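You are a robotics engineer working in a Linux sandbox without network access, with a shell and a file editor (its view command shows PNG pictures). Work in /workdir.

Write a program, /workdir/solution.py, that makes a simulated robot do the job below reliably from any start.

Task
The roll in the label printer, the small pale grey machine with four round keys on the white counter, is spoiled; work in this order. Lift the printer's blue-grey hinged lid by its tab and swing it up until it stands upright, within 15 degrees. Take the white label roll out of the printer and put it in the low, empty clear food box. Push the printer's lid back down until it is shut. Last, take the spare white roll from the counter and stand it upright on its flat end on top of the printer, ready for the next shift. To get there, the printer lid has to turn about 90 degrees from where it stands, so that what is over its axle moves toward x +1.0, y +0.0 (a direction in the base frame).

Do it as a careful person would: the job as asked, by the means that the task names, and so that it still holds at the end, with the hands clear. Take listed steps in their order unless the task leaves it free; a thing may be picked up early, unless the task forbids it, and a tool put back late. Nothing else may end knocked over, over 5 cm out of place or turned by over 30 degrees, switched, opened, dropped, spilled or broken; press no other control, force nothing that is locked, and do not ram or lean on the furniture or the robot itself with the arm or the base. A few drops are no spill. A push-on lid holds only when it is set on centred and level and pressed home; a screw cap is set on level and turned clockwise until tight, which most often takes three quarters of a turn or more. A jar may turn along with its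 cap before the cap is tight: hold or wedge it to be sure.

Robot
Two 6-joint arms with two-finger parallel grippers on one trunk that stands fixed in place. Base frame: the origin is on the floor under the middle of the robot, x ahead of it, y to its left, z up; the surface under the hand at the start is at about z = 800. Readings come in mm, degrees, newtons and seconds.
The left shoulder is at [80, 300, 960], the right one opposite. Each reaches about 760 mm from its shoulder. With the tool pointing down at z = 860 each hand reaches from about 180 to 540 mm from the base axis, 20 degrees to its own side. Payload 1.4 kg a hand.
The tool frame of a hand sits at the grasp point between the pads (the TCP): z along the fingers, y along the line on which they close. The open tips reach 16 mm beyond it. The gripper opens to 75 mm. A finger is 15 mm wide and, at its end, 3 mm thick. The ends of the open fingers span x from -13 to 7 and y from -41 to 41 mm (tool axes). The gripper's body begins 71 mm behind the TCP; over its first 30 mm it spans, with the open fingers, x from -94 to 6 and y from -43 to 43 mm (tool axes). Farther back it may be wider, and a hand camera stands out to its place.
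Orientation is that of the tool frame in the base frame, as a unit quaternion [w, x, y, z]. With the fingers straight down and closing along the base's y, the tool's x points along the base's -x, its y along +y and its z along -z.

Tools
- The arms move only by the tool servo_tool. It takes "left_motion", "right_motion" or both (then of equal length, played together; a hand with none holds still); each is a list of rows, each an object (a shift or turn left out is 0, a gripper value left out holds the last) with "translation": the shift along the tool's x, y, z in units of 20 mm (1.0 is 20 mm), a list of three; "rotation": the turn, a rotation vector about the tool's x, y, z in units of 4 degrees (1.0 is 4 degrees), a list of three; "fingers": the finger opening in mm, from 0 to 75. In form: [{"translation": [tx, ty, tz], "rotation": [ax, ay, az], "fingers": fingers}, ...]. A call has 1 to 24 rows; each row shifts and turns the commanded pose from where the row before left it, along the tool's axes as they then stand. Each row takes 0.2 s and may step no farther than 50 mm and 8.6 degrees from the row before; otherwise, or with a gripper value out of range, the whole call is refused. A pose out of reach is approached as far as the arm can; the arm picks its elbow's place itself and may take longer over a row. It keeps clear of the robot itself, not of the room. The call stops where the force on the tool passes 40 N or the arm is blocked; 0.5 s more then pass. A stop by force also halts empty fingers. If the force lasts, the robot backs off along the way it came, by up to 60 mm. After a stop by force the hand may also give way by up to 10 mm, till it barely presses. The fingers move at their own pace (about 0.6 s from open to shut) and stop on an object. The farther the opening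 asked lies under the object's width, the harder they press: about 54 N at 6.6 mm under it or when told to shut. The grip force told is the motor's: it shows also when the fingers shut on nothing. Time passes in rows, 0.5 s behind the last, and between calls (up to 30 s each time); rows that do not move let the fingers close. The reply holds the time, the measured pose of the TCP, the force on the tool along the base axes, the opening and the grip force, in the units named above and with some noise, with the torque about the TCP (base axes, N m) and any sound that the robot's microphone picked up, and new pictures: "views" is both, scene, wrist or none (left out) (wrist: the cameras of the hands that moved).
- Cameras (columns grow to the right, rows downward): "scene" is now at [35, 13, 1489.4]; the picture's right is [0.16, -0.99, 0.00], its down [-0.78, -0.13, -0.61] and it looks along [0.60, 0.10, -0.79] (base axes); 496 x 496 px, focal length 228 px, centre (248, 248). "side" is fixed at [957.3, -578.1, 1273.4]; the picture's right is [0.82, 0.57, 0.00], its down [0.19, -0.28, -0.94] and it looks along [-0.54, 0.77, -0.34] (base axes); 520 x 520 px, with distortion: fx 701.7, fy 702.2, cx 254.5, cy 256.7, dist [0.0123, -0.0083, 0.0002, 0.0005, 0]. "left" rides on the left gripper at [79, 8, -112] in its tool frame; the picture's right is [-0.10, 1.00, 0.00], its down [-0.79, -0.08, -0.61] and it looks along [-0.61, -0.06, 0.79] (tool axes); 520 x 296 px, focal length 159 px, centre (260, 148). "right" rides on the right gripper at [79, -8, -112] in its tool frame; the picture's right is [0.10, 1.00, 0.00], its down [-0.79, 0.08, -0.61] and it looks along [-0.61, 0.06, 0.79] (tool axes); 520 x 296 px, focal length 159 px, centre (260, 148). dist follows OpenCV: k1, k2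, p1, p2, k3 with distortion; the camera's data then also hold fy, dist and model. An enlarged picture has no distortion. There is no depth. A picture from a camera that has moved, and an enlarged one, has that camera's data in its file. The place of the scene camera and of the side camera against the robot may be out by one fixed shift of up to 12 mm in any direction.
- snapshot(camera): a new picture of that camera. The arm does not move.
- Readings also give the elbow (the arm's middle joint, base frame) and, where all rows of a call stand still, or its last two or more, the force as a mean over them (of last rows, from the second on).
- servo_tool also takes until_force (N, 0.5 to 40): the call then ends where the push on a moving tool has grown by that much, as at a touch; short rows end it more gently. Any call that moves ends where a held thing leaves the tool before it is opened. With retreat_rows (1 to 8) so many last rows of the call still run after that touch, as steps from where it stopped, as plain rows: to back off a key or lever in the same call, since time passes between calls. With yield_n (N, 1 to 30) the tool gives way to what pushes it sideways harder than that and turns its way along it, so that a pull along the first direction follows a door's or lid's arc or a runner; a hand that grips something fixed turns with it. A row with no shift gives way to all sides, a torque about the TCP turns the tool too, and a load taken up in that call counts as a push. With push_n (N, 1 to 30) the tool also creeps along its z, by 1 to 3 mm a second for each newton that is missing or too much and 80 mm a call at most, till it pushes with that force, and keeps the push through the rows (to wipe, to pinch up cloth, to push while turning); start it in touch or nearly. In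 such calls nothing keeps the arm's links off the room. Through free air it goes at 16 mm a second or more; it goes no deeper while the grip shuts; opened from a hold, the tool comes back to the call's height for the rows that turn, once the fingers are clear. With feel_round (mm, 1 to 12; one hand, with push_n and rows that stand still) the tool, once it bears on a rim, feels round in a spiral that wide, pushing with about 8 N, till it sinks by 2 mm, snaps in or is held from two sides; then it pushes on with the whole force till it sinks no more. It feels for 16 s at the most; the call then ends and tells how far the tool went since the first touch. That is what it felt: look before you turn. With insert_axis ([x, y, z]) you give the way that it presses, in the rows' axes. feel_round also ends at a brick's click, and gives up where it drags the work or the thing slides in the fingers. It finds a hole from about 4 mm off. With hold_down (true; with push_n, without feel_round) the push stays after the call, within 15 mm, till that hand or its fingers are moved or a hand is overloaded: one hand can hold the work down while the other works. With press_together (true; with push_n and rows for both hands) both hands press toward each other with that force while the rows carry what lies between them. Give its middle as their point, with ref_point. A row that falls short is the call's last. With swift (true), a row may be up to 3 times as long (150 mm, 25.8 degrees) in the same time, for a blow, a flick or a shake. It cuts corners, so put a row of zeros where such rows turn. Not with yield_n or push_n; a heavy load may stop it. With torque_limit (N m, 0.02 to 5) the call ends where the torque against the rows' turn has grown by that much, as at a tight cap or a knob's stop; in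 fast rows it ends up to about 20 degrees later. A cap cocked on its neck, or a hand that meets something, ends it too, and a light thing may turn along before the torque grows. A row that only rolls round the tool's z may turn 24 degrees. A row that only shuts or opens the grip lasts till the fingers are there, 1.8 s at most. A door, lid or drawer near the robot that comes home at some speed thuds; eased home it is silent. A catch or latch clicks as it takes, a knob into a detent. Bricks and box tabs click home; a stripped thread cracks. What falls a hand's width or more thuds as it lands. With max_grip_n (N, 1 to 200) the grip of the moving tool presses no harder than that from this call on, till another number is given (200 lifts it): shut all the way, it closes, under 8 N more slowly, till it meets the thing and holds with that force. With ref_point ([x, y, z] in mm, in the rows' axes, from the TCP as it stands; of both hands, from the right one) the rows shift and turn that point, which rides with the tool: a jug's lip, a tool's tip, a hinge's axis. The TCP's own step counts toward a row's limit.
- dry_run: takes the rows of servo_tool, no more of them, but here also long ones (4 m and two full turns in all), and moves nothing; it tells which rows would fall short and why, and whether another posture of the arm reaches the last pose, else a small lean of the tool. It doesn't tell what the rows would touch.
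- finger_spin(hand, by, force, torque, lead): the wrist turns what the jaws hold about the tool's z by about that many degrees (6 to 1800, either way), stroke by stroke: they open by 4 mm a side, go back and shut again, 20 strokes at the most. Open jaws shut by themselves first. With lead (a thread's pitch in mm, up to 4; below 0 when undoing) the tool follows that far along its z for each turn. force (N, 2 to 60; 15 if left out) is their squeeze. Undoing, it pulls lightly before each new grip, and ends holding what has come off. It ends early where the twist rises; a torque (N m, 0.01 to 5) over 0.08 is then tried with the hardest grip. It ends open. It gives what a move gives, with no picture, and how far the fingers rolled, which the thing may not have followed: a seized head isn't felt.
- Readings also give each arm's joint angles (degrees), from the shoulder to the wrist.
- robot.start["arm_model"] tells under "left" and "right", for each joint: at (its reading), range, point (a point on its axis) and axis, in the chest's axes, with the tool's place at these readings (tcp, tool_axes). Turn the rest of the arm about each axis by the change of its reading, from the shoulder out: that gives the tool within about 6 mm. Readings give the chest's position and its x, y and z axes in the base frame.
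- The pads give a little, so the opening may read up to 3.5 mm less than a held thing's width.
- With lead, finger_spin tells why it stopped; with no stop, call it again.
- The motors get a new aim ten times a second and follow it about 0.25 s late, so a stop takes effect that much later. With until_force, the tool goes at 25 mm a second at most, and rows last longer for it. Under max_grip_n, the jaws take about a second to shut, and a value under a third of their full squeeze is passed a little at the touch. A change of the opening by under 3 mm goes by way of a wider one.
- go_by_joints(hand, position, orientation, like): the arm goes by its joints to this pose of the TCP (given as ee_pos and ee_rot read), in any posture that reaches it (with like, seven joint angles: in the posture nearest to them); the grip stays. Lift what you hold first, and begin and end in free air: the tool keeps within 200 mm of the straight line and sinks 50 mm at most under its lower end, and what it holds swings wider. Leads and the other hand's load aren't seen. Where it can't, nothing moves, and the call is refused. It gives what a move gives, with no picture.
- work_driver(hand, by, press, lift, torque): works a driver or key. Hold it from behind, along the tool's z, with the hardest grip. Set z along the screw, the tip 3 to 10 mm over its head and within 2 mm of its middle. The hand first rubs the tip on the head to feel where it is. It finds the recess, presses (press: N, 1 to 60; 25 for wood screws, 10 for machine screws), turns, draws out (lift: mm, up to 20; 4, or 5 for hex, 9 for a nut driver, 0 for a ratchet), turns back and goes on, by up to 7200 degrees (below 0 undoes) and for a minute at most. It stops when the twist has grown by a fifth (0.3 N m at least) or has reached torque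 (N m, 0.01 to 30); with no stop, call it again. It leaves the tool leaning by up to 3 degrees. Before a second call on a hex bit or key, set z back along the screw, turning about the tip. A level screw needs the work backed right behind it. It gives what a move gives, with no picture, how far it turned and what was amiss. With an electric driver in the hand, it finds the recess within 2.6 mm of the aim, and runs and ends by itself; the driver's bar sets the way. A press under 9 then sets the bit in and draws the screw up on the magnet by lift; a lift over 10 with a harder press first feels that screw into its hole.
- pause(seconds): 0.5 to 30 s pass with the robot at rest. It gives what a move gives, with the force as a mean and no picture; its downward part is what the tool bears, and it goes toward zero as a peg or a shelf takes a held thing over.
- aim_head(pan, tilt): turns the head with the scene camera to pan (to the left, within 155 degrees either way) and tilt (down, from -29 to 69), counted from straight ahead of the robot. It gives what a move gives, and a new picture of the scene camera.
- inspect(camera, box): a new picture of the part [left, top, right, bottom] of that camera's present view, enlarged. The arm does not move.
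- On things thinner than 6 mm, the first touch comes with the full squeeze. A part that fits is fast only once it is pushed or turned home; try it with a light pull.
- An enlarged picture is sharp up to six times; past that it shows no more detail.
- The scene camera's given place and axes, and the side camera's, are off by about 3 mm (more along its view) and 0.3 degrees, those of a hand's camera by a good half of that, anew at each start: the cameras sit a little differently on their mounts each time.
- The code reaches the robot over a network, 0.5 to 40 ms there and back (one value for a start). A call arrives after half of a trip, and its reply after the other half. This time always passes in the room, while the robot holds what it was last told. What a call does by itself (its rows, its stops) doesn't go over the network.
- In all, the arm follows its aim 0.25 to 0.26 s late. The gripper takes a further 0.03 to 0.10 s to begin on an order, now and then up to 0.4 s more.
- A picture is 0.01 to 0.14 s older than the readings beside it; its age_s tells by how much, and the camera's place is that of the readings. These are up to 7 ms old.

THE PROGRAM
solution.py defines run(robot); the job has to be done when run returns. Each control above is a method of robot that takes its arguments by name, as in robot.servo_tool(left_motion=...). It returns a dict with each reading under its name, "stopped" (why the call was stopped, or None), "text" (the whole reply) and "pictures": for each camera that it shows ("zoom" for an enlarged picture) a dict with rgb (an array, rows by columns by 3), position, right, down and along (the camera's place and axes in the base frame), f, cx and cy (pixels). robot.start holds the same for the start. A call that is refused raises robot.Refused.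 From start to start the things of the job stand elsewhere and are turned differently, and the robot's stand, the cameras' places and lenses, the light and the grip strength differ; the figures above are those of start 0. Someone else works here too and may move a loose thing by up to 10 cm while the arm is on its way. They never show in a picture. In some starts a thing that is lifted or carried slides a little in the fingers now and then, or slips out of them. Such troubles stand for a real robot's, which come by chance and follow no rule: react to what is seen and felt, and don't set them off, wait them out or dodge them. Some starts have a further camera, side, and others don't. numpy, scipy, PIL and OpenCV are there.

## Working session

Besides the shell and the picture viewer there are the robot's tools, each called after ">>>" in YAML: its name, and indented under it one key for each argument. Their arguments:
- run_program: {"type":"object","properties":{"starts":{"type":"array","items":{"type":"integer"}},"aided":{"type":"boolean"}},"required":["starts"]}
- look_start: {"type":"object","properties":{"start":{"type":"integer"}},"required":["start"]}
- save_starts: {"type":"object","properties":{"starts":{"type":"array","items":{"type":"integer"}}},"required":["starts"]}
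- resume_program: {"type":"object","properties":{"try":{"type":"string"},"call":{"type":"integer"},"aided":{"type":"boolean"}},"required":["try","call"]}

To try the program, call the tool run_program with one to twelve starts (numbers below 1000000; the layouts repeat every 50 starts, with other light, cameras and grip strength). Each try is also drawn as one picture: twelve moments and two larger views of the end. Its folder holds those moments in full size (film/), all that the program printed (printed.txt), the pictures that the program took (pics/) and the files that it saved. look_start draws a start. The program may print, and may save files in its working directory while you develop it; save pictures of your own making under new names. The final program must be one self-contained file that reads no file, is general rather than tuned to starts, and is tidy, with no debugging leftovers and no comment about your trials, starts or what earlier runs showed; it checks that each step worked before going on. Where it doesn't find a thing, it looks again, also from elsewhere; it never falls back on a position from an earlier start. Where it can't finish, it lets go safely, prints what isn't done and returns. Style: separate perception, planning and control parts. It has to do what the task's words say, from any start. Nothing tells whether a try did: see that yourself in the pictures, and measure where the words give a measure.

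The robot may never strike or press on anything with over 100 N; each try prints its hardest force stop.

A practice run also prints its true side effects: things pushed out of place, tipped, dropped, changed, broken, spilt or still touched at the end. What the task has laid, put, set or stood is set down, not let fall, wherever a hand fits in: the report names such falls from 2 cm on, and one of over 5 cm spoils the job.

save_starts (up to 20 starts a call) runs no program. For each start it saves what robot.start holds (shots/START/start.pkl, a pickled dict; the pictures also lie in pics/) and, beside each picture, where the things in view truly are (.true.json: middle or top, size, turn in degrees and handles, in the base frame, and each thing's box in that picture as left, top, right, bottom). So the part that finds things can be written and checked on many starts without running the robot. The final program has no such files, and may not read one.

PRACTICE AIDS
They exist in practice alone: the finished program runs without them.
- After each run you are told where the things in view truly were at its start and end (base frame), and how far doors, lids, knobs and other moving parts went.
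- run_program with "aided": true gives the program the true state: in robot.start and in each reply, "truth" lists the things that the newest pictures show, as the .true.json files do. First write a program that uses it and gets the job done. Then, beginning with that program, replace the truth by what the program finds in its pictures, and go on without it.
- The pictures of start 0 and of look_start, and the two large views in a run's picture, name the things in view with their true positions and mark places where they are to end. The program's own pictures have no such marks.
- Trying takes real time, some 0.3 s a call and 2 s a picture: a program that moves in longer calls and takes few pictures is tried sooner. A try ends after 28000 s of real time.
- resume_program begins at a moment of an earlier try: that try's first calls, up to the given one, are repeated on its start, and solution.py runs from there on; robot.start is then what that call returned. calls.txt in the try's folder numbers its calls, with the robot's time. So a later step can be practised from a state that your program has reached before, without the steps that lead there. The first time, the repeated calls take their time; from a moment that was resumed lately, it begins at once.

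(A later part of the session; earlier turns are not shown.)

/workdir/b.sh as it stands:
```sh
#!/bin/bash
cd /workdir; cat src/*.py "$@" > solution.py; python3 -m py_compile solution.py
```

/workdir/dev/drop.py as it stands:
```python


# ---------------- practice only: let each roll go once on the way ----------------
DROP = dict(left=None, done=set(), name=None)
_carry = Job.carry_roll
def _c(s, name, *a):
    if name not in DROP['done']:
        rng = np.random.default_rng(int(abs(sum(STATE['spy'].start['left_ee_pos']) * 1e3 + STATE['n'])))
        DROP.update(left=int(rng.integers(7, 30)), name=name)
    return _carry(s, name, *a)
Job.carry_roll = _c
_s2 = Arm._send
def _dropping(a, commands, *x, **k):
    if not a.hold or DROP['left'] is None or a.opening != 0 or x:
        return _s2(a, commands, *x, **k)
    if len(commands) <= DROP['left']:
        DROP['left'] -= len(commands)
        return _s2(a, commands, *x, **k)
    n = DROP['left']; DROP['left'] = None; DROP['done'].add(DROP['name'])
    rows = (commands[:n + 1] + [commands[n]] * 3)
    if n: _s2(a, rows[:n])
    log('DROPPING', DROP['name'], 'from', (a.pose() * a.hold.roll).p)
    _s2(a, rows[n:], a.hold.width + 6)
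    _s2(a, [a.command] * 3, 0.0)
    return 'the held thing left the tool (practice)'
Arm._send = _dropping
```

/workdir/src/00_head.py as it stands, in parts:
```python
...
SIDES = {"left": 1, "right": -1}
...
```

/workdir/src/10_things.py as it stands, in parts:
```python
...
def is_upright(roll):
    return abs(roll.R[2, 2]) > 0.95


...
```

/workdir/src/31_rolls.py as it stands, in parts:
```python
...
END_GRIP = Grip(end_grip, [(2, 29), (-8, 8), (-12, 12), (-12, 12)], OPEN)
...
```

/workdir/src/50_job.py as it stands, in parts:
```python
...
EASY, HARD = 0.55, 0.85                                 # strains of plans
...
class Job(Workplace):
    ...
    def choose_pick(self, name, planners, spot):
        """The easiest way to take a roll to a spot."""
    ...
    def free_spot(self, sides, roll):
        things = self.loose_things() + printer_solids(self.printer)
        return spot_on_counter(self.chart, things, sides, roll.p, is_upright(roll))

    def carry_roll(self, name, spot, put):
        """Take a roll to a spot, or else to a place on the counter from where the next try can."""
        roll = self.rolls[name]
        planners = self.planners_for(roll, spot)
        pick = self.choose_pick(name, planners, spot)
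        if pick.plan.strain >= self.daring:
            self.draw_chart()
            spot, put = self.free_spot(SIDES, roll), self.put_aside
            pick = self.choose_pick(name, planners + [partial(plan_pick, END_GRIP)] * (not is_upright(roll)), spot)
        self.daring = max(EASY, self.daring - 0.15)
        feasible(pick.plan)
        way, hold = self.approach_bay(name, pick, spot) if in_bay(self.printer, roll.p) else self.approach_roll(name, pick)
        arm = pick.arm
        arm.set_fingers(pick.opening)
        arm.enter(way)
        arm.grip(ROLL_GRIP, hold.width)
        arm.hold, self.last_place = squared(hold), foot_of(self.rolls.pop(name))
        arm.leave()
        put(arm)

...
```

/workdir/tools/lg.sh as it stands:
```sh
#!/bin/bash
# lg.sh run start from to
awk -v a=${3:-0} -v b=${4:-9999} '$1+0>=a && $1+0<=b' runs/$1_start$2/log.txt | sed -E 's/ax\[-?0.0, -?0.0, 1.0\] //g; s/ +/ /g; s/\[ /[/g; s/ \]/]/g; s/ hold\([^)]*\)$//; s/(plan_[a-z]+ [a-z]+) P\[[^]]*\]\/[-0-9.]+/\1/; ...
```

```bash
cd /workdir && python3 - <<'EOF'
p='src/50_job.py'; s=open(p).read()
old=s[s.index("            spot, put = self.free_spot(SIDES, roll), self.put_aside"):s.index("        self.daring = max(EASY")]
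new='''            aside = self.free_spot(SIDES, roll)
            easier = self.choose_pick(name, planners + [partial(plan_pick, END_GRIP)] * (not is_upright(roll)), aside)
            if easier.plan.strain < pick.plan.strain:
                pick, spot, put = easier, aside, self.put_aside
'''
s=s.replace(old,new)
open(p,'w').write(s)
EOF
./b.sh dev/trace.py dev/drop.py; sed -n 60,120p tools/mock.py | cut -c1-220; time tools/par.sh tools/mock.py "[32,1,13,7]" 2>&1 | cut -c1-250
```

```text
def fit_box(v,g): return Match(W.box,.8)
def find_rolls(v,c,r,ok): return [Match(p,.8) for n,p in W.rolls.items() if (abs(p.p-c)[:2]<r).all() and abs(foot_of(p)[2]-c[2])<9 and ok(stack([p]))[0]]
def find_roll_in_bay(v,P): return [Match(P*CRADLE,1.)] if in_bay(P,W.rolls['old'].p) else []
def fit_roll(v,g,s): return Match(g,.8 if min(r.gap(g)[0] for r in W.rolls.values())<8 else .1)
def fit_held_roll(v,t,g): return Match(g,.8)
ArmModel.learn=lambda s,*a:s.sightings.append(0)
_C=Chart
class Chart(_C):
    def __init__(s,view,known):
        s.x,s.y=np.meshgrid(s.ORIGIN[0]+s.CELL*np.arange(170),s.ORIGIN[1]+s.CELL*np.arange(320)); eye=vec(35,0,1489)
        def paint(L):
            im=np.zeros(s.x.shape,np.uint8)
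            for c in L:
                g=eye+(c-eye)*((800-eye[2])/(c[:,2:]-eye[2])); cv2.fillConvexPoly(im,cv2.convexHull(((g[:,:2]-s.ORIGIN)/4).astype(np.int32)),1)
            return im>0
        st=vec(*W.T['rubber stamp']['centre'][:2],800)
        cl=paint([st+block_corners((-16,-31,0),(16,31,25)),st+block_corners((-13,-13,0),(13,13,78)),st+block_corners((-72,-195,0),(135,-85,16)),st+block_corners((-245,-650,0),(78,-325,4))]); cov=paint(known); counter=s.x
        s.clear=4*cv2.distanceTransform(np.uint8(~cl|cov),cv2.DIST_L2,5); s.room=4*cv2.distanceTransform(np.uint8(~cl&counter&~cov),cv2.DIST_L2,5)
Workplace.cords_around=lambda s,r:[]
_sc=Job.swing_cage
def sc(s,arm,plan,goal): _sc(s,arm,plan,goal); W.lid=goal if goal>20 else 0.
Job.swing_cage=sc
_i=Job.__init__
def ini(s,r): _i(s,r); W.job=s
Job.__init__=ini
NOTES=[]
def noted(f,n):
    def g(*a,**k):
        r=f(*a,**k); p=r if isinstance(r,Plan) else r[0]
        if n!='transit' and n!='look' or p.strain>.75: NOTES.append(f'{n}:{p.side[0]}{p.strain:.1f}'.replace('0.','.'))
        return r
    return g
for n in list(globals()):
    if n.startswith('plan_'): globals()[n]=noted(globals()[n],n[5:])
part=int(sys.argv[1]); mode=sys.argv[3] if len(sys.argv)>3 else ''
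lays=eval(sys.argv[2])
for lay in list(lays)[part::2]:
    T=W.T=truth(lay); W.printer=true_P(lay); W.lid=0.; b=T['sample box']; W.box=standing(*b['centre'][:2],800,b['yaw']); W.held=W.tab=W.drop=None; W.grips=0
    W.rolls={'old':W.printer*CRADLE,'spare':resting_rolls(*T['label roll']['centre'][:2],800)}; rng=np.random.default_rng(lay)
    if mode:
        for _ in range(999):
            c=(W.rolls['spare'].p if mode=='spare' else (W.printer.at(CRADLE.p)+W.box.p)/2)+rng.normal(size=3)*60
            if c[0]>T['rubber stamp']['centre'][0]-245 and all(s.distance(vec(*c[:2],830)[:,None])[0]>35 for s in printer_solids(W.printer)+box_solids(W.box)) and not over_box(W.box,c) and not over_printer(W.printer,c): 
        W.drop=(mode,resting_rolls(*c[:2],800,rng.uniform(0,180) if rng.random()<.8 else None))
    NOTES.clear(); t=time.time(); r=Robot(lay); out=io.StringIO()
    with contextlib.redirect_stdout(out): run(r)
    txt=out.getvalue().strip().replace('\n',' | ')[:400]
    if 'Stopped' in txt: print(lay,'rolls',{n:(p.p,W.printer.local(p.p)) for n,p in W.rolls.items()},'box',W.box.p)
    print(lay,txt,'grips',W.grips,'cpu %.0f robot %.0f'%(time.time()-t,r.t),'moved %.0f'%(W.job.displacement() if W.job.home else 0),' '.join(x for x in NOTES if txt!='Done.' or not x[-2:] in ('.0','.1','.2','.3') or '1.
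1 Done. grips 2 cpu 68 robot 289 moved 0 pick:l1.0 pick:r1.5 slide:r1.0 pick:r1.5 lift:r5.9
7 Done. grips 2 cpu 56 robot 206 moved 0 pick:l1.0 pick:l1.7 pick:r.4
13 Done. grips 2 cpu 46 robot 308 moved 0 pick:l2.5 pick:r3.5 slide:r.9 pick:r1.6 lift:r1.9 pick:l.4 cage:l.6
32 Done. grips 2 cpu 66 robot 291 moved 0 pick:l1.1 pick:r1.5 drag:l4.9 pick:l.6 lift:l3.6 pick:l.6 pick:r1.9 pick:l.5 drag:l3.9
real	2m4.672s
user	3m49.258s
sys	0m4.944s
```

>>> run_program:
  starts: [202,205,238,240,222,232,203,209]
  aided: true

```text
start 202: the program ran to its end; ended at 466 s after 234 calls; force stops 0; side effects: none; picture: runs/024_start202/film.png
truly, at the start (base frame, mm): printer lid middle [549.0, -13.0, 889.0], turned to -0.0 degrees (shut 0.0, open 105.0); sample box middle [417.0, 168.0, 830.0], turned -3.0 degrees; label roll middle [378.0, -240.0, 829.0], turned -57.0 degrees; label printer middle [490.0, -38.0, 842.0], turned -67.0 degrees; print key middle [457.0, -113.0, 887.0], slid to -0.0 (shut 0.0, open 2.0); ink pad middle [600.0, -380.0, 808.0], turned -90.0 degrees; rubber stamp middle [600.0, -240.0, 839.0], turned -90.0 degrees; sweets price key middle [442.0, -78.0, 887.0], slid to -0.0 (shut 0.0, open 2.0); rusk price key middle [427.0, -44.0, 887.0], slid to -0.0 (shut 0.0, open 2.0); biscuit price key middle [413.0, -10.0, 887.0], slid to -0.0 (shut 0.0, open 2.0); empty roll core middle [675.0, -195.0, 808.0], turned -150.0 degrees; shop scale tare button middle [696.0, 210.0, 864.0], slid to -0.0 (shut 0.0, open 2.0); old price card middle [697.0, -390.0, 800.0], turned -90.0 degrees; left counter drawer middle [520.0, 110.0, 645.0], slid to 0.0 (shut 0.0, open 380.0); scan key middle [515.0, 610.0, 829.0], slid to -0.0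 (shut 0.0, open 2.0); price checker middle [530.0, 610.0, 814.0], turned -90.0 degrees
truly, at the end (base frame, mm): printer lid middle [549.0, -13.0, 889.0], turned to -0.0 degrees (shut 0.0, open 105.0); label roll middle [419.0, 173.0, 831.0], turned 93.0 degrees; sample box middle [417.0, 168.0, 830.0], turned -3.0 degrees; label roll middle [552.0, -16.0, 919.0], turned -59.0 degrees; label printer middle [490.0, -38.0, 842.0], turned -67.0 degrees; scan key middle [515.0, 610.0, 829.0], slid to -0.0 (shut 0.0, open 2.0); price checker middle [530.0, 610.0, 814.0], turned -90.0 degrees; ink pad middle [600.0, -380.0, 808.0], turned -90.0 degrees; print key middle [457.0, -113.0, 887.0], slid to -0.0 (shut 0.0, open 2.0); sweets price key middle [442.0, -78.0, 887.0], slid to -0.0 (shut 0.0, open 2.0)
truly, parts that move: printer lid turns from 0 (shut) to 105 (open) degrees: -0 at the start, -0 to 89.5 on the way, -0 at the end; print key slides from 0 (shut) to 2 (open) mm: -0 at the start, -0 to -0 on the way, -0 at the end; sweets price key slides from 0 (shut) to 2 (open) mm: -0 at the start, -0 to -0 on the way, -0 at the end; rusk price key slides from 0 (shut) to 2 (open) mm: -0 at the start, -0 to -0 on the way, -0 at the end; biscuit price key slides from 0 (shut) to 2 (open) mm: -0 at the start, -0 to -0 on the way, -0 at the end; shop scale tare button slides from 0 (shut) to 2 (open) mm: -0 at the start, -0 to -0 on the way, -0 at the end; left counter drawer slides from 0 (shut) to 380 (open) mm: 0 at the start, 0 to 0 on the way, 0 at the end; scan key slides from 0 (shut) to 2 (open) mm: -0 at the start, -0 to -0 on the way, -0 at the end
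Looking again: the left arm was stopped: the held thing left the tool (practice).
Looking again: the right arm was stopped: the held thing left the tool (practice).
Done.

start 205: the program ran to its end; ended at 412 s after 213 calls; force stops 0; side effects: none; picture: runs/024_start205/film.png
truly, at the start (base frame, mm): printer lid middle [564.0, 13.0, 889.0], turned to -0.0 degrees (shut 0.0, open 105.0); sample box middle [477.0, 318.0, 830.0], turned -56.0 degrees; label roll middle [470.0, -345.0, 829.0], turned -87.0 degrees; label printer middle [503.0, -7.0, 842.0], turned -72.0 degrees; print key middle [464.0, -79.0, 887.0], slid to -0.0 (shut 0.0, open 2.0); ink pad middle [650.0, -380.0, 808.0], turned -90.0 degrees; sweets price key middle [453.0, -43.0, 887.0], slid to -0.0 (shut 0.0, open 2.0); rubber stamp middle [650.0, -240.0, 839.0], turned -90.0 degrees; biscuit price key middle [429.0, 28.0, 887.0], slid to -0.0 (shut 0.0, open 2.0); rusk price key middle [441.0, -8.0, 887.0], slid to -0.0 (shut 0.0, open 2.0); left counter drawer middle [570.0, 110.0, 645.0], slid to 0.0 (shut 0.0, open 380.0); empty roll core middle [725.0, -195.0, 808.0], turned -150.0 degrees; scan key middle [565.0, 610.0, 829.0], slid to -0.0 (shut 0.0, open 2.0); shop scale tare button middle [746.0, 210.0, 864.0], slid to -0.0 (shut 0.0, open 2.0); price checker middle [580.0, 610.0, 814.0], turned -90.0 degrees; old price card middle [747.0, -390.0, 800.0], turned -90.0 degrees
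truly, at the end (base frame, mm): printer lid middle [564.0, 13.0, 889.0], turned to -0.0 degrees (shut 0.0, open 105.0); label roll middle [473.0, 321.0, 831.0], turned -142.0 degrees; sample box middle [477.0, 318.0, 830.0], turned -56.0 degrees; label roll middle [564.0, 11.0, 919.0], turned -57.0 degrees; label printer middle [503.0, -7.0, 842.0], turned -72.0 degrees; scan key middle [565.0, 610.0, 829.0], slid to -0.0 (shut 0.0, open 2.0); price checker middle [580.0, 610.0, 814.0], turned -90.0 degrees; ink pad middle [650.0, -380.0, 808.0], turned -90.0 degrees; print key middle [464.0, -79.0, 887.0], slid to -0.0 (shut 0.0, open 2.0)
truly, parts that move: printer lid turns from 0 (shut) to 105 (open) degrees: -0 at the start, -0 to 89.5 on the way, -0 at the end; print key slides from 0 (shut) to 2 (open) mm: -0 at the start, -0 to -0 on the way, -0 at the end; sweets price key slides from 0 (shut) to 2 (open) mm: -0 at the start, -0 to -0 on the way, -0 at the end; biscuit price key slides from 0 (shut) to 2 (open) mm: -0 at the start, -0 to -0 on the way, -0 at the end; rusk price key slides from 0 (shut) to 2 (open) mm: -0 at the start, -0 to -0 on the way, -0 at the end; left counter drawer slides from 0 (shut) to 380 (open) mm: 0 at the start, 0 to 0 on the way, 0 at the end; scan key slides from 0 (shut) to 2 (open) mm: -0 at the start, -0 to -0 on the way, -0 at the end; shop scale tare button slides from 0 (shut) to 2 (open) mm: -0 at the start, -0 to -0 on the way, -0 at the end
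Looking again: the left arm was stopped: the held thing left the tool (practice).
Looking again: the right arm was stopped: the held thing left the tool (practice).
Done.

start 238: the program ran to its end; ended at 370 s after 197 calls; force stops 0; side effects: none; picture: runs/024_start238/film.png
truly, at the start (base frame, mm): printer lid middle [535.0, 12.0, 889.0], turned to -0.0 degrees (shut 0.0, open 105.0); sample box middle [483.0, 263.0, 830.0], turned 49.0 degrees; label roll middle [412.0, -341.0, 829.0], turned 108.0 degrees; label printer middle [473.0, 32.0, 842.0], turned -107.0 degrees; biscuit price key middle [433.0, 103.0, 887.0], slid to -0.0 (shut 0.0, open 2.0); ink pad middle [600.0, -330.0, 808.0], turned -90.0 degrees; rusk price key middle [422.0, 68.0, 887.0], slid to -0.0 (shut 0.0, open 2.0); rubber stamp middle [600.0, -190.0, 839.0], turned -90.0 degrees; sweets price key middle [411.0, 32.0, 887.0], slid to -0.0 (shut 0.0, open 2.0); print key middle [399.0, -4.0, 887.0], slid to -0.0 (shut 0.0, open 2.0); shop scale tare button middle [696.0, 260.0, 864.0], slid to -0.0 (shut 0.0, open 2.0); left counter drawer middle [520.0, 160.0, 645.0], slid to 0.0 (shut 0.0, open 380.0); old price card middle [697.0, -340.0, 800.0], turned -90.0 degrees; empty roll core middle [674.0, -145.0, 808.0], turned 26.0 degrees; right counter drawer middle [520.0, -520.0, 645.0], slid to 0.0 (shut 0.0, open 380.0); label printer cord middle [670.0, -95.0, 812.0]
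truly, at the end (base frame, mm): printer lid middle [535.0, 12.0, 889.0], turned to -0.0 degrees (shut 0.0, open 105.0); label roll middle [487.0, 267.0, 831.0], turned 132.0 degrees; sample box middle [483.0, 263.0, 830.0], turned 49.0 degrees; label roll middle [533.0, 14.0, 919.0], turned 149.0 degrees; label printer middle [473.0, 32.0, 842.0], turned -108.0 degrees; scan key middle [515.0, 660.0, 829.0], slid to -0.0 (shut 0.0, open 2.0); price checker middle [530.0, 660.0, 814.0], turned -90.0 degrees; ink pad middle [600.0, -330.0, 808.0], turned -90.0 degrees; microfibre cloth middle [521.0, -681.0, 803.0], its own corners [[355.0, -511.0, 803.0], [353.0, -835.0, 804.0], [676.0, -843.0, 803.0], [678.0, -520.0, 805.0]], 100% lying open; biscuit price key middle [433.0, 103.0, 887.0], slid to -0.0 (shut 0.0, open 2.0); rusk price key middle [422.0, 68.0, 887.0], slid to -0.0 (shut 0.0, open 2.0)
truly, parts that move: printer lid turns from 0 (shut) to 105 (open) degrees: -0 at the start, -0 to 87.4 on the way, -0 at the end; biscuit price key slides from 0 (shut) to 2 (open) mm: -0 at the start, -0 to -0 on the way, -0 at the end; rusk price key slides from 0 (shut) to 2 (open) mm: -0 at the start, -0 to -0 on the way, -0 at the end; sweets price key slides from 0 (shut) to 2 (open) mm: -0 at the start, -0 to -0 on the way, -0 at the end; print key slides from 0 (shut) to 2 (open) mm: -0 at the start, -0 to -0 on the way, -0 at the end; shop scale tare button slides from 0 (shut) to 2 (open) mm: -0 at the start, -0 to -0 on the way, -0 at the end; left counter drawer slides from 0 (shut) to 380 (open) mm: 0 at the start, 0 to 0 on the way, 0 at the end; right counter drawer slides from 0 (shut) to 380 (open) mm: 0 at the start, 0 to 0 on the way, 0 at the end
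Looking again: the left arm was stopped: the held thing left the tool (practice).
Looking again: the right arm was stopped: the held thing left the tool (practice).
Done.

start 240: the program ran to its end; ended at 361 s after 111 calls; force stops 0; side effects: none; picture: runs/024_start240/film.png
truly, at the start (base frame, mm): printer lid middle [542.0, -30.0, 889.0], turned to -0.0 degrees (shut 0.0, open 105.0); sample box middle [405.0, 177.0, 830.0], turned -122.0 degrees; label roll middle [519.0, -178.0, 829.0], turned 122.0 degrees; label printer middle [477.0, -30.0, 842.0], turned -90.0 degrees; ink pad middle [600.0, -380.0, 808.0], turned -90.0 degrees; print key middle [418.0, -86.0, 887.0], slid to -0.0 (shut 0.0, open 2.0); rubber stamp middle [600.0, -240.0, 839.0], turned -90.0 degrees; sweets price key middle [418.0, -49.0, 887.0], slid to -0.0 (shut 0.0, open 2.0); biscuit price key middle [418.0, 26.0, 887.0], slid to -0.0 (shut 0.0, open 2.0); rusk price key middle [418.0, -11.0, 887.0], slid to -0.0 (shut 0.0, open 2.0); empty roll core middle [675.0, -195.0, 808.0], turned -150.0 degrees; shop scale tare button middle [696.0, 210.0, 864.0], slid to -0.0 (shut 0.0, open 2.0); old price card middle [697.0, -390.0, 800.0], turned -90.0 degrees; left counter drawer middle [520.0, 110.0, 645.0], slid to 0.0 (shut 0.0, open 380.0); scan key middle [515.0, 610.0, 829.0], slid to -0.0 (shut 0.0, open 2.0); label printer cord middle [694.0, -149.0, 812.0]
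truly, at the end (base frame, mm): printer lid middle [600.0, -30.0, 947.0], turned to 87.9 degrees (shut 0.0, open 105.0); label roll middle [549.0, -35.0, 851.0], turned 151.0 degrees; sample box middle [405.0, 177.0, 830.0], turned -122.0 degrees; label roll middle [519.0, -178.0, 829.0], turned 122.0 degrees; label printer middle [478.0, -30.0, 842.0], turned -90.0 degrees; scan key middle [515.0, 610.0, 829.0], slid to -0.0 (shut 0.0, open 2.0); price checker middle [530.0, 610.0, 814.0], turned -90.0 degrees; ink pad middle [600.0, -380.0, 808.0], turned -90.0 degrees; print key middle [418.0, -86.0, 887.0], slid to -0.0 (shut 0.0, open 2.0)
truly, parts that move: printer lid turns from 0 (shut) to 105 (open) degrees: -0 at the start, -0 to 89.9 on the way, 87.9 at the end; print key slides from 0 (shut) to 2 (open) mm: -0 at the start, -0 to -0 on the way, -0 at the end; sweets price key slides from 0 (shut) to 2 (open) mm: -0 at the start, -0 to -0 on the way, -0 at the end; biscuit price key slides from 0 (shut) to 2 (open) mm: -0 at the start, -0 to -0 on the way, -0 at the end; rusk price key slides from 0 (shut) to 2 (open) mm: -0 at the start, -0 to -0 on the way, -0 at the end; shop scale tare button slides from 0 (shut) to 2 (open) mm: -0 at the start, -0 to -0 on the way, -0 at the end; left counter drawer slides from 0 (shut) to 380 (open) mm: 0 at the start, 0 to 0 on the way, 0 at the end; scan key slides from 0 (shut) to 2 (open) mm: -0 at the start, -0 to -0 on the way, -0 at the end
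Looking again: the left arm was stopped: the held thing left the tool (practice).
Looking again: the right arm has no room or reach for its next move.
Looking again: the left arm has no room or reach for its next move.
Looking again: the right arm has no room or reach for its next move.
Looking again: the right arm has no room or reach for its next move.
Looking again: the right arm has no room or reach for its next move.
Looking again: the right arm has no room or reach for its next move.
Looking again: the right arm has no room or reach for its next move.
Stopped: several tries have failed. Not done: putting the old roll in the box; shutting the lid; leaving the printer in its place; standing the spare roll on the printer.

start 222: the program ran to its end; ended at 473 s after 234 calls; force stops 0; side effects: none; picture: runs/024_start222/film.png
truly, at the start (base frame, mm): printer lid middle [592.0, 143.0, 889.0], turned to -0.0 degrees (shut 0.0, open 105.0); sample box middle [537.0, 383.0, 830.0], turned -6.0 degrees; label roll middle [417.0, -189.0, 829.0], turned -80.0 degrees; label printer middle [535.0, 112.0, 842.0], turned -62.0 degrees; biscuit price key middle [456.0, 134.0, 887.0], slid to -0.0 (shut 0.0, open 2.0); rusk price key middle [474.0, 101.0, 887.0], slid to -0.0 (shut 0.0, open 2.0); sweets price key middle [491.0, 68.0, 887.0], slid to -0.0 (shut 0.0, open 2.0); ink pad middle [650.0, -330.0, 808.0], turned -90.0 degrees; rubber stamp middle [650.0, -190.0, 839.0], turned -90.0 degrees; print key middle [509.0, 34.0, 887.0], slid to -0.0 (shut 0.0, open 2.0); left counter drawer middle [570.0, 160.0, 645.0], slid to 0.0 (shut 0.0, open 380.0); shop scale tare button middle [746.0, 260.0, 864.0], slid to -0.0 (shut 0.0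, open 2.0); old price card middle [747.0, -340.0, 800.0], turned -90.0 degrees; right counter drawer middle [570.0, -520.0, 645.0], slid to 0.0 (shut 0.0, open 380.0); empty roll core middle [725.0, -145.0, 808.0], turned -150.0 degrees; scan key middle [565.0, 660.0, 829.0], slid to -0.0 (shut 0.0, open 2.0)
truly, at the end (base frame, mm): printer lid middle [592.0, 143.0, 889.0], turned to -0.0 degrees (shut 0.0, open 105.0); label roll middle [529.0, 380.0, 831.0], turned -101.0 degrees; sample box middle [537.0, 383.0, 830.0], turned -6.0 degrees; label roll middle [595.0, 138.0, 919.0], turned -46.0 degrees; label printer middle [535.0, 112.0, 842.0], turned -62.0 degrees; biscuit price key middle [456.0, 134.0, 887.0], slid to -0.0 (shut 0.0, open 2.0); scan key middle [565.0, 660.0, 829.0], slid to -0.0 (shut 0.0, open 2.0); rusk price key middle [474.0, 101.0, 887.0], slid to -0.0 (shut 0.0, open 2.0); price checker middle [580.0, 660.0, 814.0], turned -90.0 degrees
truly, parts that move: printer lid turns from 0 (shut) to 105 (open) degrees: -0 at the start, -0 to 100.6 on the way, -0 at the end; biscuit price key slides from 0 (shut) to 2 (open) mm: -0 at the start, -0 to -0 on the way, -0 at the end; rusk price key slides from 0 (shut) to 2 (open) mm: -0 at the start, -0 to -0 on the way, -0 at the end; sweets price key slides from 0 (shut) to 2 (open) mm: -0 at the start, -0 to -0 on the way, -0 at the end; print key slides from 0 (shut) to 2 (open) mm: -0 at the start, -0 to -0 on the way, -0 at the end; left counter drawer slides from 0 (shut) to 380 (open) mm: 0 at the start, 0 to 0 on the way, 0 at the end; shop scale tare button slides from 0 (shut) to 2 (open) mm: -0 at the start, -0 to -0 on the way, -0 at the end; right counter drawer slides from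 0 (shut) to 380 (open) mm: 0 at the start, 0 to 0 on the way, 0 at the end
Looking again: the left arm was stopped: the held thing left the tool (practice).
Looking again: the spare roll is not where it was.
Looking again: the left arm was stopped: the held thing left the tool (practice).
Done.

start 232: the program ran to its end; ended at 336 s after 151 calls; force stops 0; side effects: none; picture: runs/024_start232/film.png
truly, at the start (base frame, mm): printer lid middle [574.0, 122.0, 889.0], turned to -0.0 degrees (shut 0.0, open 105.0); sample box middle [484.0, 358.0, 830.0], turned 154.0 degrees; label roll middle [570.0, -158.0, 829.0], turned 175.0 degrees; label printer middle [555.0, 60.0, 842.0], turned -17.0 degrees; ink pad middle [650.0, -280.0, 808.0], turned -90.0 degrees; biscuit price key middle [484.0, 19.0, 887.0], slid to -0.0 (shut 0.0, open 2.0); rubber stamp middle [650.0, -140.0, 839.0], turned -90.0 degrees; left counter drawer middle [570.0, 210.0, 645.0], slid to 0.0 (shut 0.0, open 380.0); rusk price key middle [520.0, 9.0, 887.0], slid to -0.0 (shut 0.0, open 2.0); right counter drawer middle [570.0, -470.0, 645.0], slid to 0.0 (shut 0.0, open 380.0); sweets price key middle [556.0, -2.0, 887.0], slid to -0.0 (shut 0.0, open 2.0); shop scale tare button middle [746.0, 310.0, 864.0], slid to -0.0 (shut 0.0, open 2.0); print key middle [592.0, -13.0, 887.0], slid to -0.0 (shut 0.0, open 2.0); old price card middle [747.0, -290.0, 800.0], turned -90.0 degrees; microfibre cloth middle [571.0, -631.0, 803.0], its own corners [[405.0, -461.0, 803.0], [403.0, -785.0, 804.0], [726.0, -793.0, 803.0], [728.0, -470.0, 805.0]], 100% lying open; empty roll core middle [725.0, -95.0, 808.0], turned -150.0 degrees
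truly, at the end (base frame, mm): printer lid middle [548.0, 149.0, 947.0], turned to 86.7 degrees (shut 0.0, open 105.0); label roll middle [526.0, 26.0, 912.0], turned 51.0 degrees; sample box middle [484.0, 358.0, 830.0], turned 154.0 degrees; label roll middle [570.0, -158.0, 829.0], turned 175.0 degrees; label printer middle [513.0, 34.0, 842.0], turned -17.0 degrees; microfibre cloth middle [571.0, -631.0, 803.0], its own corners [[405.0, -461.0, 803.0], [403.0, -785.0, 804.0], [726.0, -793.0, 803.0], [728.0, -470.0, 805.0]], 100% lying open
truly, parts that move: printer lid turns from 0 (shut) to 105 (open) degrees: -0 at the start, -0 to 87.4 on the way, 86.7 at the end; biscuit price key slides from 0 (shut) to 2 (open) mm: -0 at the start, -0 to -0 on the way, -0 at the end; left counter drawer slides from 0 (shut) to 380 (open) mm: 0 at the start, 0 to 0 on the way, 0 at the end; rusk price key slides from 0 (shut) to 2 (open) mm: -0 at the start, -0 to -0 on the way, -0 at the end; right counter drawer slides from 0 (shut) to 380 (open) mm: 0 at the start, 0 to 0 on the way, 0 at the end; sweets price key slides from 0 (shut) to 2 (open) mm: -0 at the start, -0 to -0 on the way, -0 at the end; shop scale tare button slides from 0 (shut) to 2 (open) mm: -0 at the start, -0 to -0 on the way, -0 at the end; print key slides from 0 (shut) to 2 (open) mm: -0 at the start, -0 to -0 on the way, -0 at the end
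Looking again: the left hand closed to 0 mm instead of 58 mm.
Looking again: the right arm was stopped: the held thing left the tool (practice).
Stopped: the printer is not to be seen. Not done: putting the old roll in the box; shutting the lid; leaving the printer in its place; standing the spare roll on the printer.

start 203: the program ran to its end; ended at 509 s after 256 calls; force stops 0; side effects: none; picture: runs/024_start203/film.png
truly, at the start (base frame, mm): printer lid middle [546.0, -5.0, 889.0], turned to -0.0 degrees (shut 0.0, open 105.0); sample box middle [561.0, 231.0, 830.0], turned 74.0 degrees; label roll middle [519.0, -187.0, 829.0], turned -152.0 degrees; label printer middle [482.0, -6.0, 842.0], turned -89.0 degrees; ink pad middle [600.0, -330.0, 808.0], turned -90.0 degrees; rubber stamp middle [600.0, -190.0, 839.0], turned -90.0 degrees; print key middle [423.0, -64.0, 887.0], slid to -0.0 (shut 0.0, open 2.0); biscuit price key middle [421.0, 48.0, 887.0], slid to -0.0 (shut 0.0, open 2.0); sweets price key middle [422.0, -27.0, 887.0], slid to -0.0 (shut 0.0, open 2.0); rusk price key middle [422.0, 11.0, 887.0], slid to -0.0 (shut 0.0, open 2.0); shop scale tare button middle [696.0, 260.0, 864.0], slid to -0.0 (shut 0.0, open 2.0); left counter drawer middle [520.0, 160.0, 645.0], slid to 0.0 (shut 0.0, open 380.0); old price card middle [697.0, -340.0, 800.0], turned -90.0 degrees; empty roll core middle [674.0, -145.0, 808.0], turned -135.0 degrees; right counter drawer middle [520.0, -520.0, 645.0], slid to 0.0 (shut 0.0, open 380.0); label printer cord middle [700.0, -113.0, 820.0]
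truly, at the end (base frame, mm): printer lid middle [546.0, -5.0, 889.0], turned to -0.0 degrees (shut 0.0, open 105.0); label roll middle [562.0, 233.0, 831.0], turned 73.0 degrees; sample box middle [561.0, 231.0, 830.0], turned 74.0 degrees; label roll middle [546.0, -4.0, 919.0], turned -140.0 degrees; label printer middle [482.0, -6.0, 842.0], turned -89.0 degrees; scan key middle [515.0, 660.0, 829.0], slid to -0.0 (shut 0.0, open 2.0); price checker middle [530.0, 660.0, 814.0], turned -90.0 degrees; ink pad middle [600.0, -330.0, 808.0], turned -90.0 degrees; microfibre cloth middle [521.0, -681.0, 803.0], its own corners [[355.0, -511.0, 803.0], [353.0, -835.0, 804.0], [676.0, -843.0, 803.0], [678.0, -520.0, 805.0]], 100% lying open; print key middle [423.0, -64.0, 887.0], slid to -0.0 (shut 0.0, open 2.0)
truly, parts that move: printer lid turns from 0 (shut) to 105 (open) degrees: -0 at the start, -0 to 89.5 on the way, -0 at the end; print key slides from 0 (shut) to 2 (open) mm: -0 at the start, -0 to -0 on the way, -0 at the end; biscuit price key slides from 0 (shut) to 2 (open) mm: -0 at the start, -0 to -0 on the way, -0 at the end; sweets price key slides from 0 (shut) to 2 (open) mm: -0 at the start, -0 to -0 on the way, -0 at the end; rusk price key slides from 0 (shut) to 2 (open) mm: -0 at the start, -0 to -0 on the way, -0 at the end; shop scale tare button slides from 0 (shut) to 2 (open) mm: -0 at the start, -0 to -0 on the way, -0 at the end; left counter drawer slides from 0 (shut) to 380 (open) mm: 0 at the start, 0 to 0 on the way, 0 at the end; right counter drawer slides from 0 (shut) to 380 (open) mm: 0 at the start, 0 to 0 on the way, 0 at the end
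Looking again: the left arm was stopped: the held thing left the tool (practice).
Looking again: the right arm was stopped: the held thing left the tool (practice).
Looking again: the right hand closed to 0 mm instead of 54 mm.
Done.

start 209: the program ran to its end; ended at 435 s after 232 calls; force stops 0; side effects: none; picture: runs/024_start209/film.png
truly, at the start (base frame, mm): printer lid middle [491.0, 62.0, 889.0], turned to -0.0 degrees (shut 0.0, open 105.0); sample box middle [473.0, 274.0, 830.0], turned -49.0 degrees; label roll middle [472.0, -134.0, 829.0], turned -149.0 degrees; label printer middle [427.0, 58.0, 842.0], turned -87.0 degrees; ink pad middle [550.0, -280.0, 808.0], turned -90.0 degrees; biscuit price key middle [364.0, 111.0, 887.0], slid to -0.0 (shut 0.0, open 2.0); rubber stamp middle [550.0, -140.0, 839.0], turned -90.0 degrees; rusk price key middle [366.0, 74.0, 887.0], slid to -0.0 (shut 0.0, open 2.0); shop scale tare button middle [646.0, 310.0, 864.0], slid to -0.0 (shut 0.0, open 2.0); old price card middle [647.0, -290.0, 800.0], turned -90.0 degrees; sweets price key middle [368.0, 36.0, 887.0], slid to -0.0 (shut 0.0, open 2.0); left counter drawer middle [470.0, 210.0, 645.0], slid to 0.0 (shut 0.0, open 380.0); print key middle [370.0, -1.0, 887.0], slid to -0.0 (shut 0.0, open 2.0); right counter drawer middle [470.0, -470.0, 645.0], slid to 0.0 (shut 0.0, open 380.0); empty roll core middle [625.0, -95.0, 808.0], turned -150.0 degrees; sweets scoop middle [720.0, -290.0, 821.0], turned -90.0 degrees
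truly, at the end (base frame, mm): printer lid middle [491.0, 62.0, 889.0], turned to -0.0 degrees (shut 0.0, open 105.0); label roll middle [473.0, 288.0, 833.0], turned 102.0 degrees; sample box middle [474.0, 286.0, 830.0], turned -48.0 degrees; label roll middle [492.0, 66.0, 919.0], turned -119.0 degrees; label printer middle [427.0, 58.0, 842.0], turned -87.0 degrees; microfibre cloth middle [471.0, -631.0, 803.0], its own corners [[305.0, -461.0, 803.0], [303.0, -785.0, 804.0], [626.0, -793.0, 803.0], [628.0, -470.0, 805.0]], 100% lying open; biscuit price key middle [364.0, 111.0, 887.0], slid to -0.0 (shut 0.0, open 2.0); ink pad middle [550.0, -280.0, 808.0], turned -90.0 degrees; scan key middle [465.0, 710.0, 829.0], slid to -0.0 (shut 0.0, open 2.0); price checker middle [480.0, 710.0, 814.0], turned -90.0 degrees; rusk price key middle [366.0, 74.0, 887.0], slid to -0.0 (shut 0.0, open 2.0); right counter drawer middle [470.0, -470.0, 645.0], slid to 0.0 (shut 0.0, open 380.0); sweets price key middle [368.0, 36.0, 887.0], slid to -0.0 (shut 0.0, open 2.0)
truly, parts that move: printer lid turns from 0 (shut) to 105 (open) degrees: -0 at the start, -0 to 87.7 on the way, -0 at the end; biscuit price key slides from 0 (shut) to 2 (open) mm: -0 at the start, -0 to -0 on the way, -0 at the end; rusk price key slides from 0 (shut) to 2 (open) mm: -0 at the start, -0 to -0 on the way, -0 at the end; shop scale tare button slides from 0 (shut) to 2 (open) mm: -0 at the start, -0 to -0 on the way, -0 at the end; sweets price key slides from 0 (shut) to 2 (open) mm: -0 at the start, -0 to -0 on the way, -0 at the end; left counter drawer slides from 0 (shut) to 380 (open) mm: 0 at the start, 0 to 0 on the way, 0 at the end; print key slides from 0 (shut) to 2 (open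) mm: -0 at the start, -0 to -0 on the way, -0 at the end; right counter drawer slides from 0 (shut) to 380 (open) mm: 0 at the start, 0 to 0 on the way, 0 at the end
Looking again: the left arm was stopped: the held thing left the tool (practice).
Looking again: the right arm was stopped: the held thing left the tool (practice).
Done.
```

```bash
cd /workdir; F='find_box\|lid_angle\|fit_panel\|find_printer\|stand_back\|confirm'; W=200 tools/lg.sh 024 232 35 160 | grep -v "$F" | grep -v "TRUE printer lid\|plan_cage\|plan_lift" | head -75; for s in 202 205 238 222 203 209; do echo == $s; W=150 tools/lg.sh 024 $s | grep -A40 "DROPPING old" | grep "DROPPING\|TRUE label roll\|in_bay\|\. grip" | head -5; done
```

```text
 35 draw_printer_near 
 35 bay_strain 
 35 plan_pick left -> plan(left strain 1.03 cost 4.49 [27.3 -6.1 11.5 3.4 -1. -1.8 1.1]) hold([-6.1 0. 27.3]) 75.00 
 35 plan_pick right -> plan(right strain 2.42 cost 15.59 [28.9 -5.2 0.4 -0.5 0.4 -8.7 1.5]) hold([-5.2 0. 28.9]) 75.00 
 35 -> 1.03
 35 plan_slide left -> plan(left strain 0.14 cost 1.10 [61.1 138.3 -12.6 27.9 -3.3 -2.2 -1.7 0.1 -12.9 0.6]) 
 35 plan_slide right -> plan(right strain 0.13 cost 0.70 [52.2 204. 0.8 28.4 -1. -1.2 -1.4 0.8 4.1 1.4]) 
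 35 drag_printer P[493.7 8.2 885.]/74.2
 35 plan_drag left P[493.7 8.2 885.]/74.2 -> plan(left strain 4.30 cost 67.56 [5.]) 
 35 plan_drag right P[493.7 8.2 885.]/74.2 -> plan(right strain 0.01 cost 0.05 [47.]) 
 39 plan_drag right P[493.7 8.2 885.]/74.2 -> plan(right strain 0.01 cost 0.05 [47.3]) 
 39 pinch_tab right 45.00
 48 . enter r at [558.1 86.1 910.6] miss [0.7 1.3 2.] trim [0.7 2.4 -6.5] F [1. 1. 2.] w 75.0
 49 . grip r at [557.1 86.3 906.5] miss [-0.3 1.4 -2.1] trim [0.7 2.4 -6.5] F [1. 0. 1.] w 49.7
 50 TRUE label printer [([538, 49, 846], -18, 3)]
 51 TRUE label printer [([519, 37, 843], -18, 1)]
 52 TRUE label printer [([517, 36, 843], -17, 1)]
 54 TRUE label printer [([515, 35, 843], -17, 0)]
 54 . haul r at [512.3 61.9 914.1] miss [3.1 -1. 4.5] trim [0.7 2.4 -6.5] F [10. 6. -3.] w 49.7
 55 TRUE label printer [([513, 34, 842], -17, 0)]
 55 release_tab right
 56 !! None ['heard: click']
 60 bay_strain 
 60 plan_pick left -> plan(left strain 0.83 cost 2.51 [26.4 5.7 -10.9 -4.1 0.8 -36.6 0.3]) hold([5.7 0. 26.4]) 75.00 
 60 plan_pick right -> plan(right strain 0.19 cost 0.49 [26.6 2.2 -3.6 -3.4 1. 3.5 1.]) hold([2.2 0. 26.6]) 75.00 
 60 -> 0.19
 60 open_lid 
 60 lift_lid 
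 70 pinch_tab right 12.00
 76 . enter r at [514.1 58.9 909.5] miss [-0.8 -0. 0.1] trim [2. 3. -3.2] F [-4. -4. -1.] w 74.8
 77 . grip r at [515.4 61.2 909.4] miss [0.4 2.4 -0.] trim [2. 3. -3.2] F [-4. -3. -0.] w 49.9
 80 enter_cage left
 83 TRUE label roll [([533, 98, 839], 73, 90)]
 87 . enter l at [463.9 158.7 977.5] miss [-0.9 0.4 -0.5] trim [3.4 -0.3 2.] F [-4. 1. -0.] w 32.3
 87 release_tab right
 91 swing_cage left
 97 discard_old_roll 
 98 carry_roll old
 98 choose_pick old
 98 plan_pick left -> plan(left strain 0.82 cost 3.54 [26.5 2.1 -12. -10.7 0.7 -40.3 1.1 -17.1 3.3 -1.4 0.2 11.3 0.7]) hold([2.1 0. 26.5]) 75.00 
 98 plan_pick right -> plan(right strain 1.57 cost 18.18 [29. 2.1 -8.8 -5.9 0.4 4.2 0.5 10.4 6.1 5.1 0.3 -23.3 0.2]) hold([2.1 0. 29.]) 75.00 
 98 approach_bay old
102 plan_pick left -> plan(left strain 0.80 cost 3.17 [26.1 3.1 -12. -10.2 0.7 -40.8 1.1 -14.2 1.9 -3. 0. -0.4 0.6]) hold([3.1 0. 26.1]) 75.00 
110 . enter l at [521.7 97.6 867.] miss [1.1 -2. 4.5] trim [-0.6 4.4 1.6] F [4. -5. 1.] w 74.6
111 TRUE label roll [([538, 100, 839], -91, 90)]
111 . grip l at [514.8 96.8 872.8] miss [-5.8 -2.8 10.3] trim [-0.6 4.4 1.6] F [-1. -2. 4.] w 0.0
111 TROUBLE in carry_roll the left hand closed to 0 mm instead of 58 mm
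113 TRUE label roll [([532, 99, 839], 72, 90)]
117 find_roll old
118 find_roll_in_bay P[499.1 3. 885.]/73.4 -> m([530.7 108.9 839.] ax[-0.96, 0.29, 0.0] h73 1.00) 
118 carry_roll old
118 choose_pick old
118 plan_pick left -> plan(left strain 0.87 cost 3.34 [25.4 3.7 -12. -10.1 0.8 -40.8 1.2 -14.8 3.5 -2.5 0.1 15.3 0.7]) hold([3.7 0. 25.4]) 75.00 
118 plan_pick right -> plan(right strain 1.73 cost 19.70 [28.9 -3. -6.3 -7.1 0.3 7.5 1. 5. 7.9 0.7 0.1 -21.9 0.6]) hold([-3. 0. 28.9]) 75.00 
118 draw_chart 
119 choose_pick old
119 plan_pick left -> plan(left strain 0.98 cost 3.15 [26.3 -0.3 9.9 9. -0.8 2.1 0.2 -1.7 2.6 64.7 0.8 -11.1 0.9]) hold([-0.3 0. 26.3]) 75.00 
119 plan_pick left -> plan(left strain 0.98 cost 3.15 [26.3 -0.3 9.9 9. -0.8 2.1 0.2 -1.7 2.6 64.7 0.8 -11.1 0.9]) hold([-0.3 0. 26.3]) 75.00 [3.5s]
119 plan_pick right -> plan(right strain 0.22 cost 0.49 [27.5 3.3 -2.9 -0.7 0.4 2.5 0.7 1.2 -1.1 -14.9 -0.3 -18.6 0.4]) hold([3.3 0. 27.5]) 75.00 [4.0s]
119 approach_bay old
123 plan_pick right -> plan(right strain 0.24 cost 0.48 [27.2 4.2 -3.1 0. 0.6 2.5 0.7 1.1 -0.2 -8.7 -0.3 -13.3 0.4]) hold([4.2 0. 27.2]) 75.00 [3.6s]
133 . enter r at [527.3 98.7 866.8] miss [2.2 1.8 4.2] trim [0.3 1.2 -9.] F [2. -0. 2.] w 74.8
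134 TRUE label roll [([536, 98, 839], -92, 90)]
134 . grip r at [527.3 99.8 863.9] miss [2.2 2.9 1.3] trim [0.3 1.2 -9.] F [-6. -5. 0.] w 58.3
135 TRUE label roll [([520, 79, 892], 79, 90)]
135 put_aside right
135 plan_place right hold([4.2 0. 27.2]) -> plan(right strain 0.00 cost 0.00 [-0.1 -0. 73.3 0.2 0. 0.]) 
135 set_down right
135 plan_place right hold([4.2 0. 27.2]) -> plan(right strain 0.00 cost 0.00 [-0.1 -0. 73.3 0.2 0. 0.]) 
136 TRUE label roll [([524, 27, 957], 44, 89)]
136 DROPPING old from [523.7 35.7 960.8]
137 TRUE label roll [([526, 26, 912], 51, 90)]
138 TROUBLE in set_down the right arm was stopped: the held thing left the tool (practice)
143 search_printer 
146 search_printer 
== 202
 91 DROPPING old from [526.9 17.2 934.4]
 92 TRUE label roll [([516, 26, 877], 114, 90)]
103 find_roll_in_bay P[454.6 -57.1 885.]/23.3 -> m([522.3 20.8 873.7] ax[-0.29, 0.95, -0.12] h17 0.79) m([543.4 26.7 873.3] ax[0.35, -0.93, 0.11] h21 
119 TRUE label roll [([520, 23, 877], 174, 90)]
119 . grip l at [513.2 17.5 900.] miss [0.6 -0.3 -1.1] trim [1.6 0.9 -5.8] F [-0. -1. 1.] w 58.2
== 205
 82 DROPPING old from [543.9 6.5 869.1]
 83 TRUE label roll [([568, 16, 839], -162, 90)]
 92 find_roll_in_bay P[454.9 -21.8 885.]/18.2 -> m([559.9 12.7 839.] ax[-0.31, 0.95, 0.0] h18 1.00) 
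105 TRUE label roll [([569, 18, 839], -163, 90)]
105 . grip l at [547.9 10.3 867.6] miss [0.1 -0.2 3.7] trim [-0.5 1.9 -10.] F [0. -1. 4.] w 58.1
== 238
 69 DROPPING old from [518.4 20.4 893.6]
 70 TRUE label roll [([536, 8, 839], 162, 90)]
 79 find_roll_in_bay P[430.3 45. 885.]/-17.5 -> m([535.7 11.7 839.] ax[0.3, 0.95, 0.0] h-18 1.00) 
 91 TRUE label roll [([537, 11, 839], 163, 90)]
 91 . grip l at [525.1 15.9 864.2] miss [0.4 0.5 2.1] trim [-0.4 1.5 -9.4] F [-3. 2. 2.] w 57.9
== 222
 86 DROPPING old from [544.2 256.5 959.1]
 87 TRUE label roll [([569, 291, 827], -128, 90)]
 94 find_roll_in_bay P[506.8 91. 885.]/28.1 -> m([599.7 144.1 853.4] ax[0.37, -0.92, 0.1] h22 0.23) m([582.1 140.1 871.9] ax[0.39, -0.92, 0.08] h23 0.
 95 find_roll_in_bay P[506.8 91. 885.]/28.1 -> m([600.3 144.1 852.7] ax[0.38, -0.92, 0.11] h22 0.28) m([582.5 140.5 871.2] ax[0.4, -0.91, 0.08] h23 0.
110 TRUE label roll [([571, 291, 829], -128, 87)]
== 203
 81 DROPPING old from [545.2 117. 962.]
 82 TRUE label roll [([539, 112, 827], -2, 90)]
 89 find_roll_in_bay P[433.9 -10.4 885.]/1.5 -> m([530.9 -4.4 867.6] ax[0.05, -1.0, -0.04] h3 0.29) m([549.8 -8.9 845.6] ax[0.03, -1.0, 0.0] h2 0.27) 
 90 find_roll_in_bay P[433.9 -10.4 885.]/1.5 -> m([549.3 -4.7 846.2] ax[0.01, -1.0, 0.0] h1 0.28) m([530.9 -4.6 867.7] ax[0.04, -1.0, -0.04] h2 0.27) 
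104 TRUE label roll [([541, 112, 827], -1, 90)]
== 209
 68 DROPPING old from [472.8 183.5 955.8]
 69 TRUE label roll [([477, 179, 829], 171, 180)]
 76 find_roll_in_bay P[380.7 58.4 885.]/3.3 -> m([467.5 62.8 862.6] ax[-0.12, 0.99, 0.09] h7 0.41) m([470.9 61.3 881.3] ax[-0.11, 0.99, 0.08] h6 0.30)
 77 find_roll_in_bay P[380.7 58.4 885.]/3.3 -> m([467.5 62. 862.9] ax[-0.12, 0.99, 0.08] h7 0.40) m([489.8 61.4 856.4] ax[-0.09, 0.99, 0.05] h5 0.26) 
 89 find_roll_in_bay P[380.7 58.4 885.]/3.3 -> m([467.6 62.2 862.7] ax[-0.12, 0.99, 0.09] h7 0.41) m([489.1 61.6 857.3] ax[-0.09, 0.99, 0.05] h5 0.26)
```

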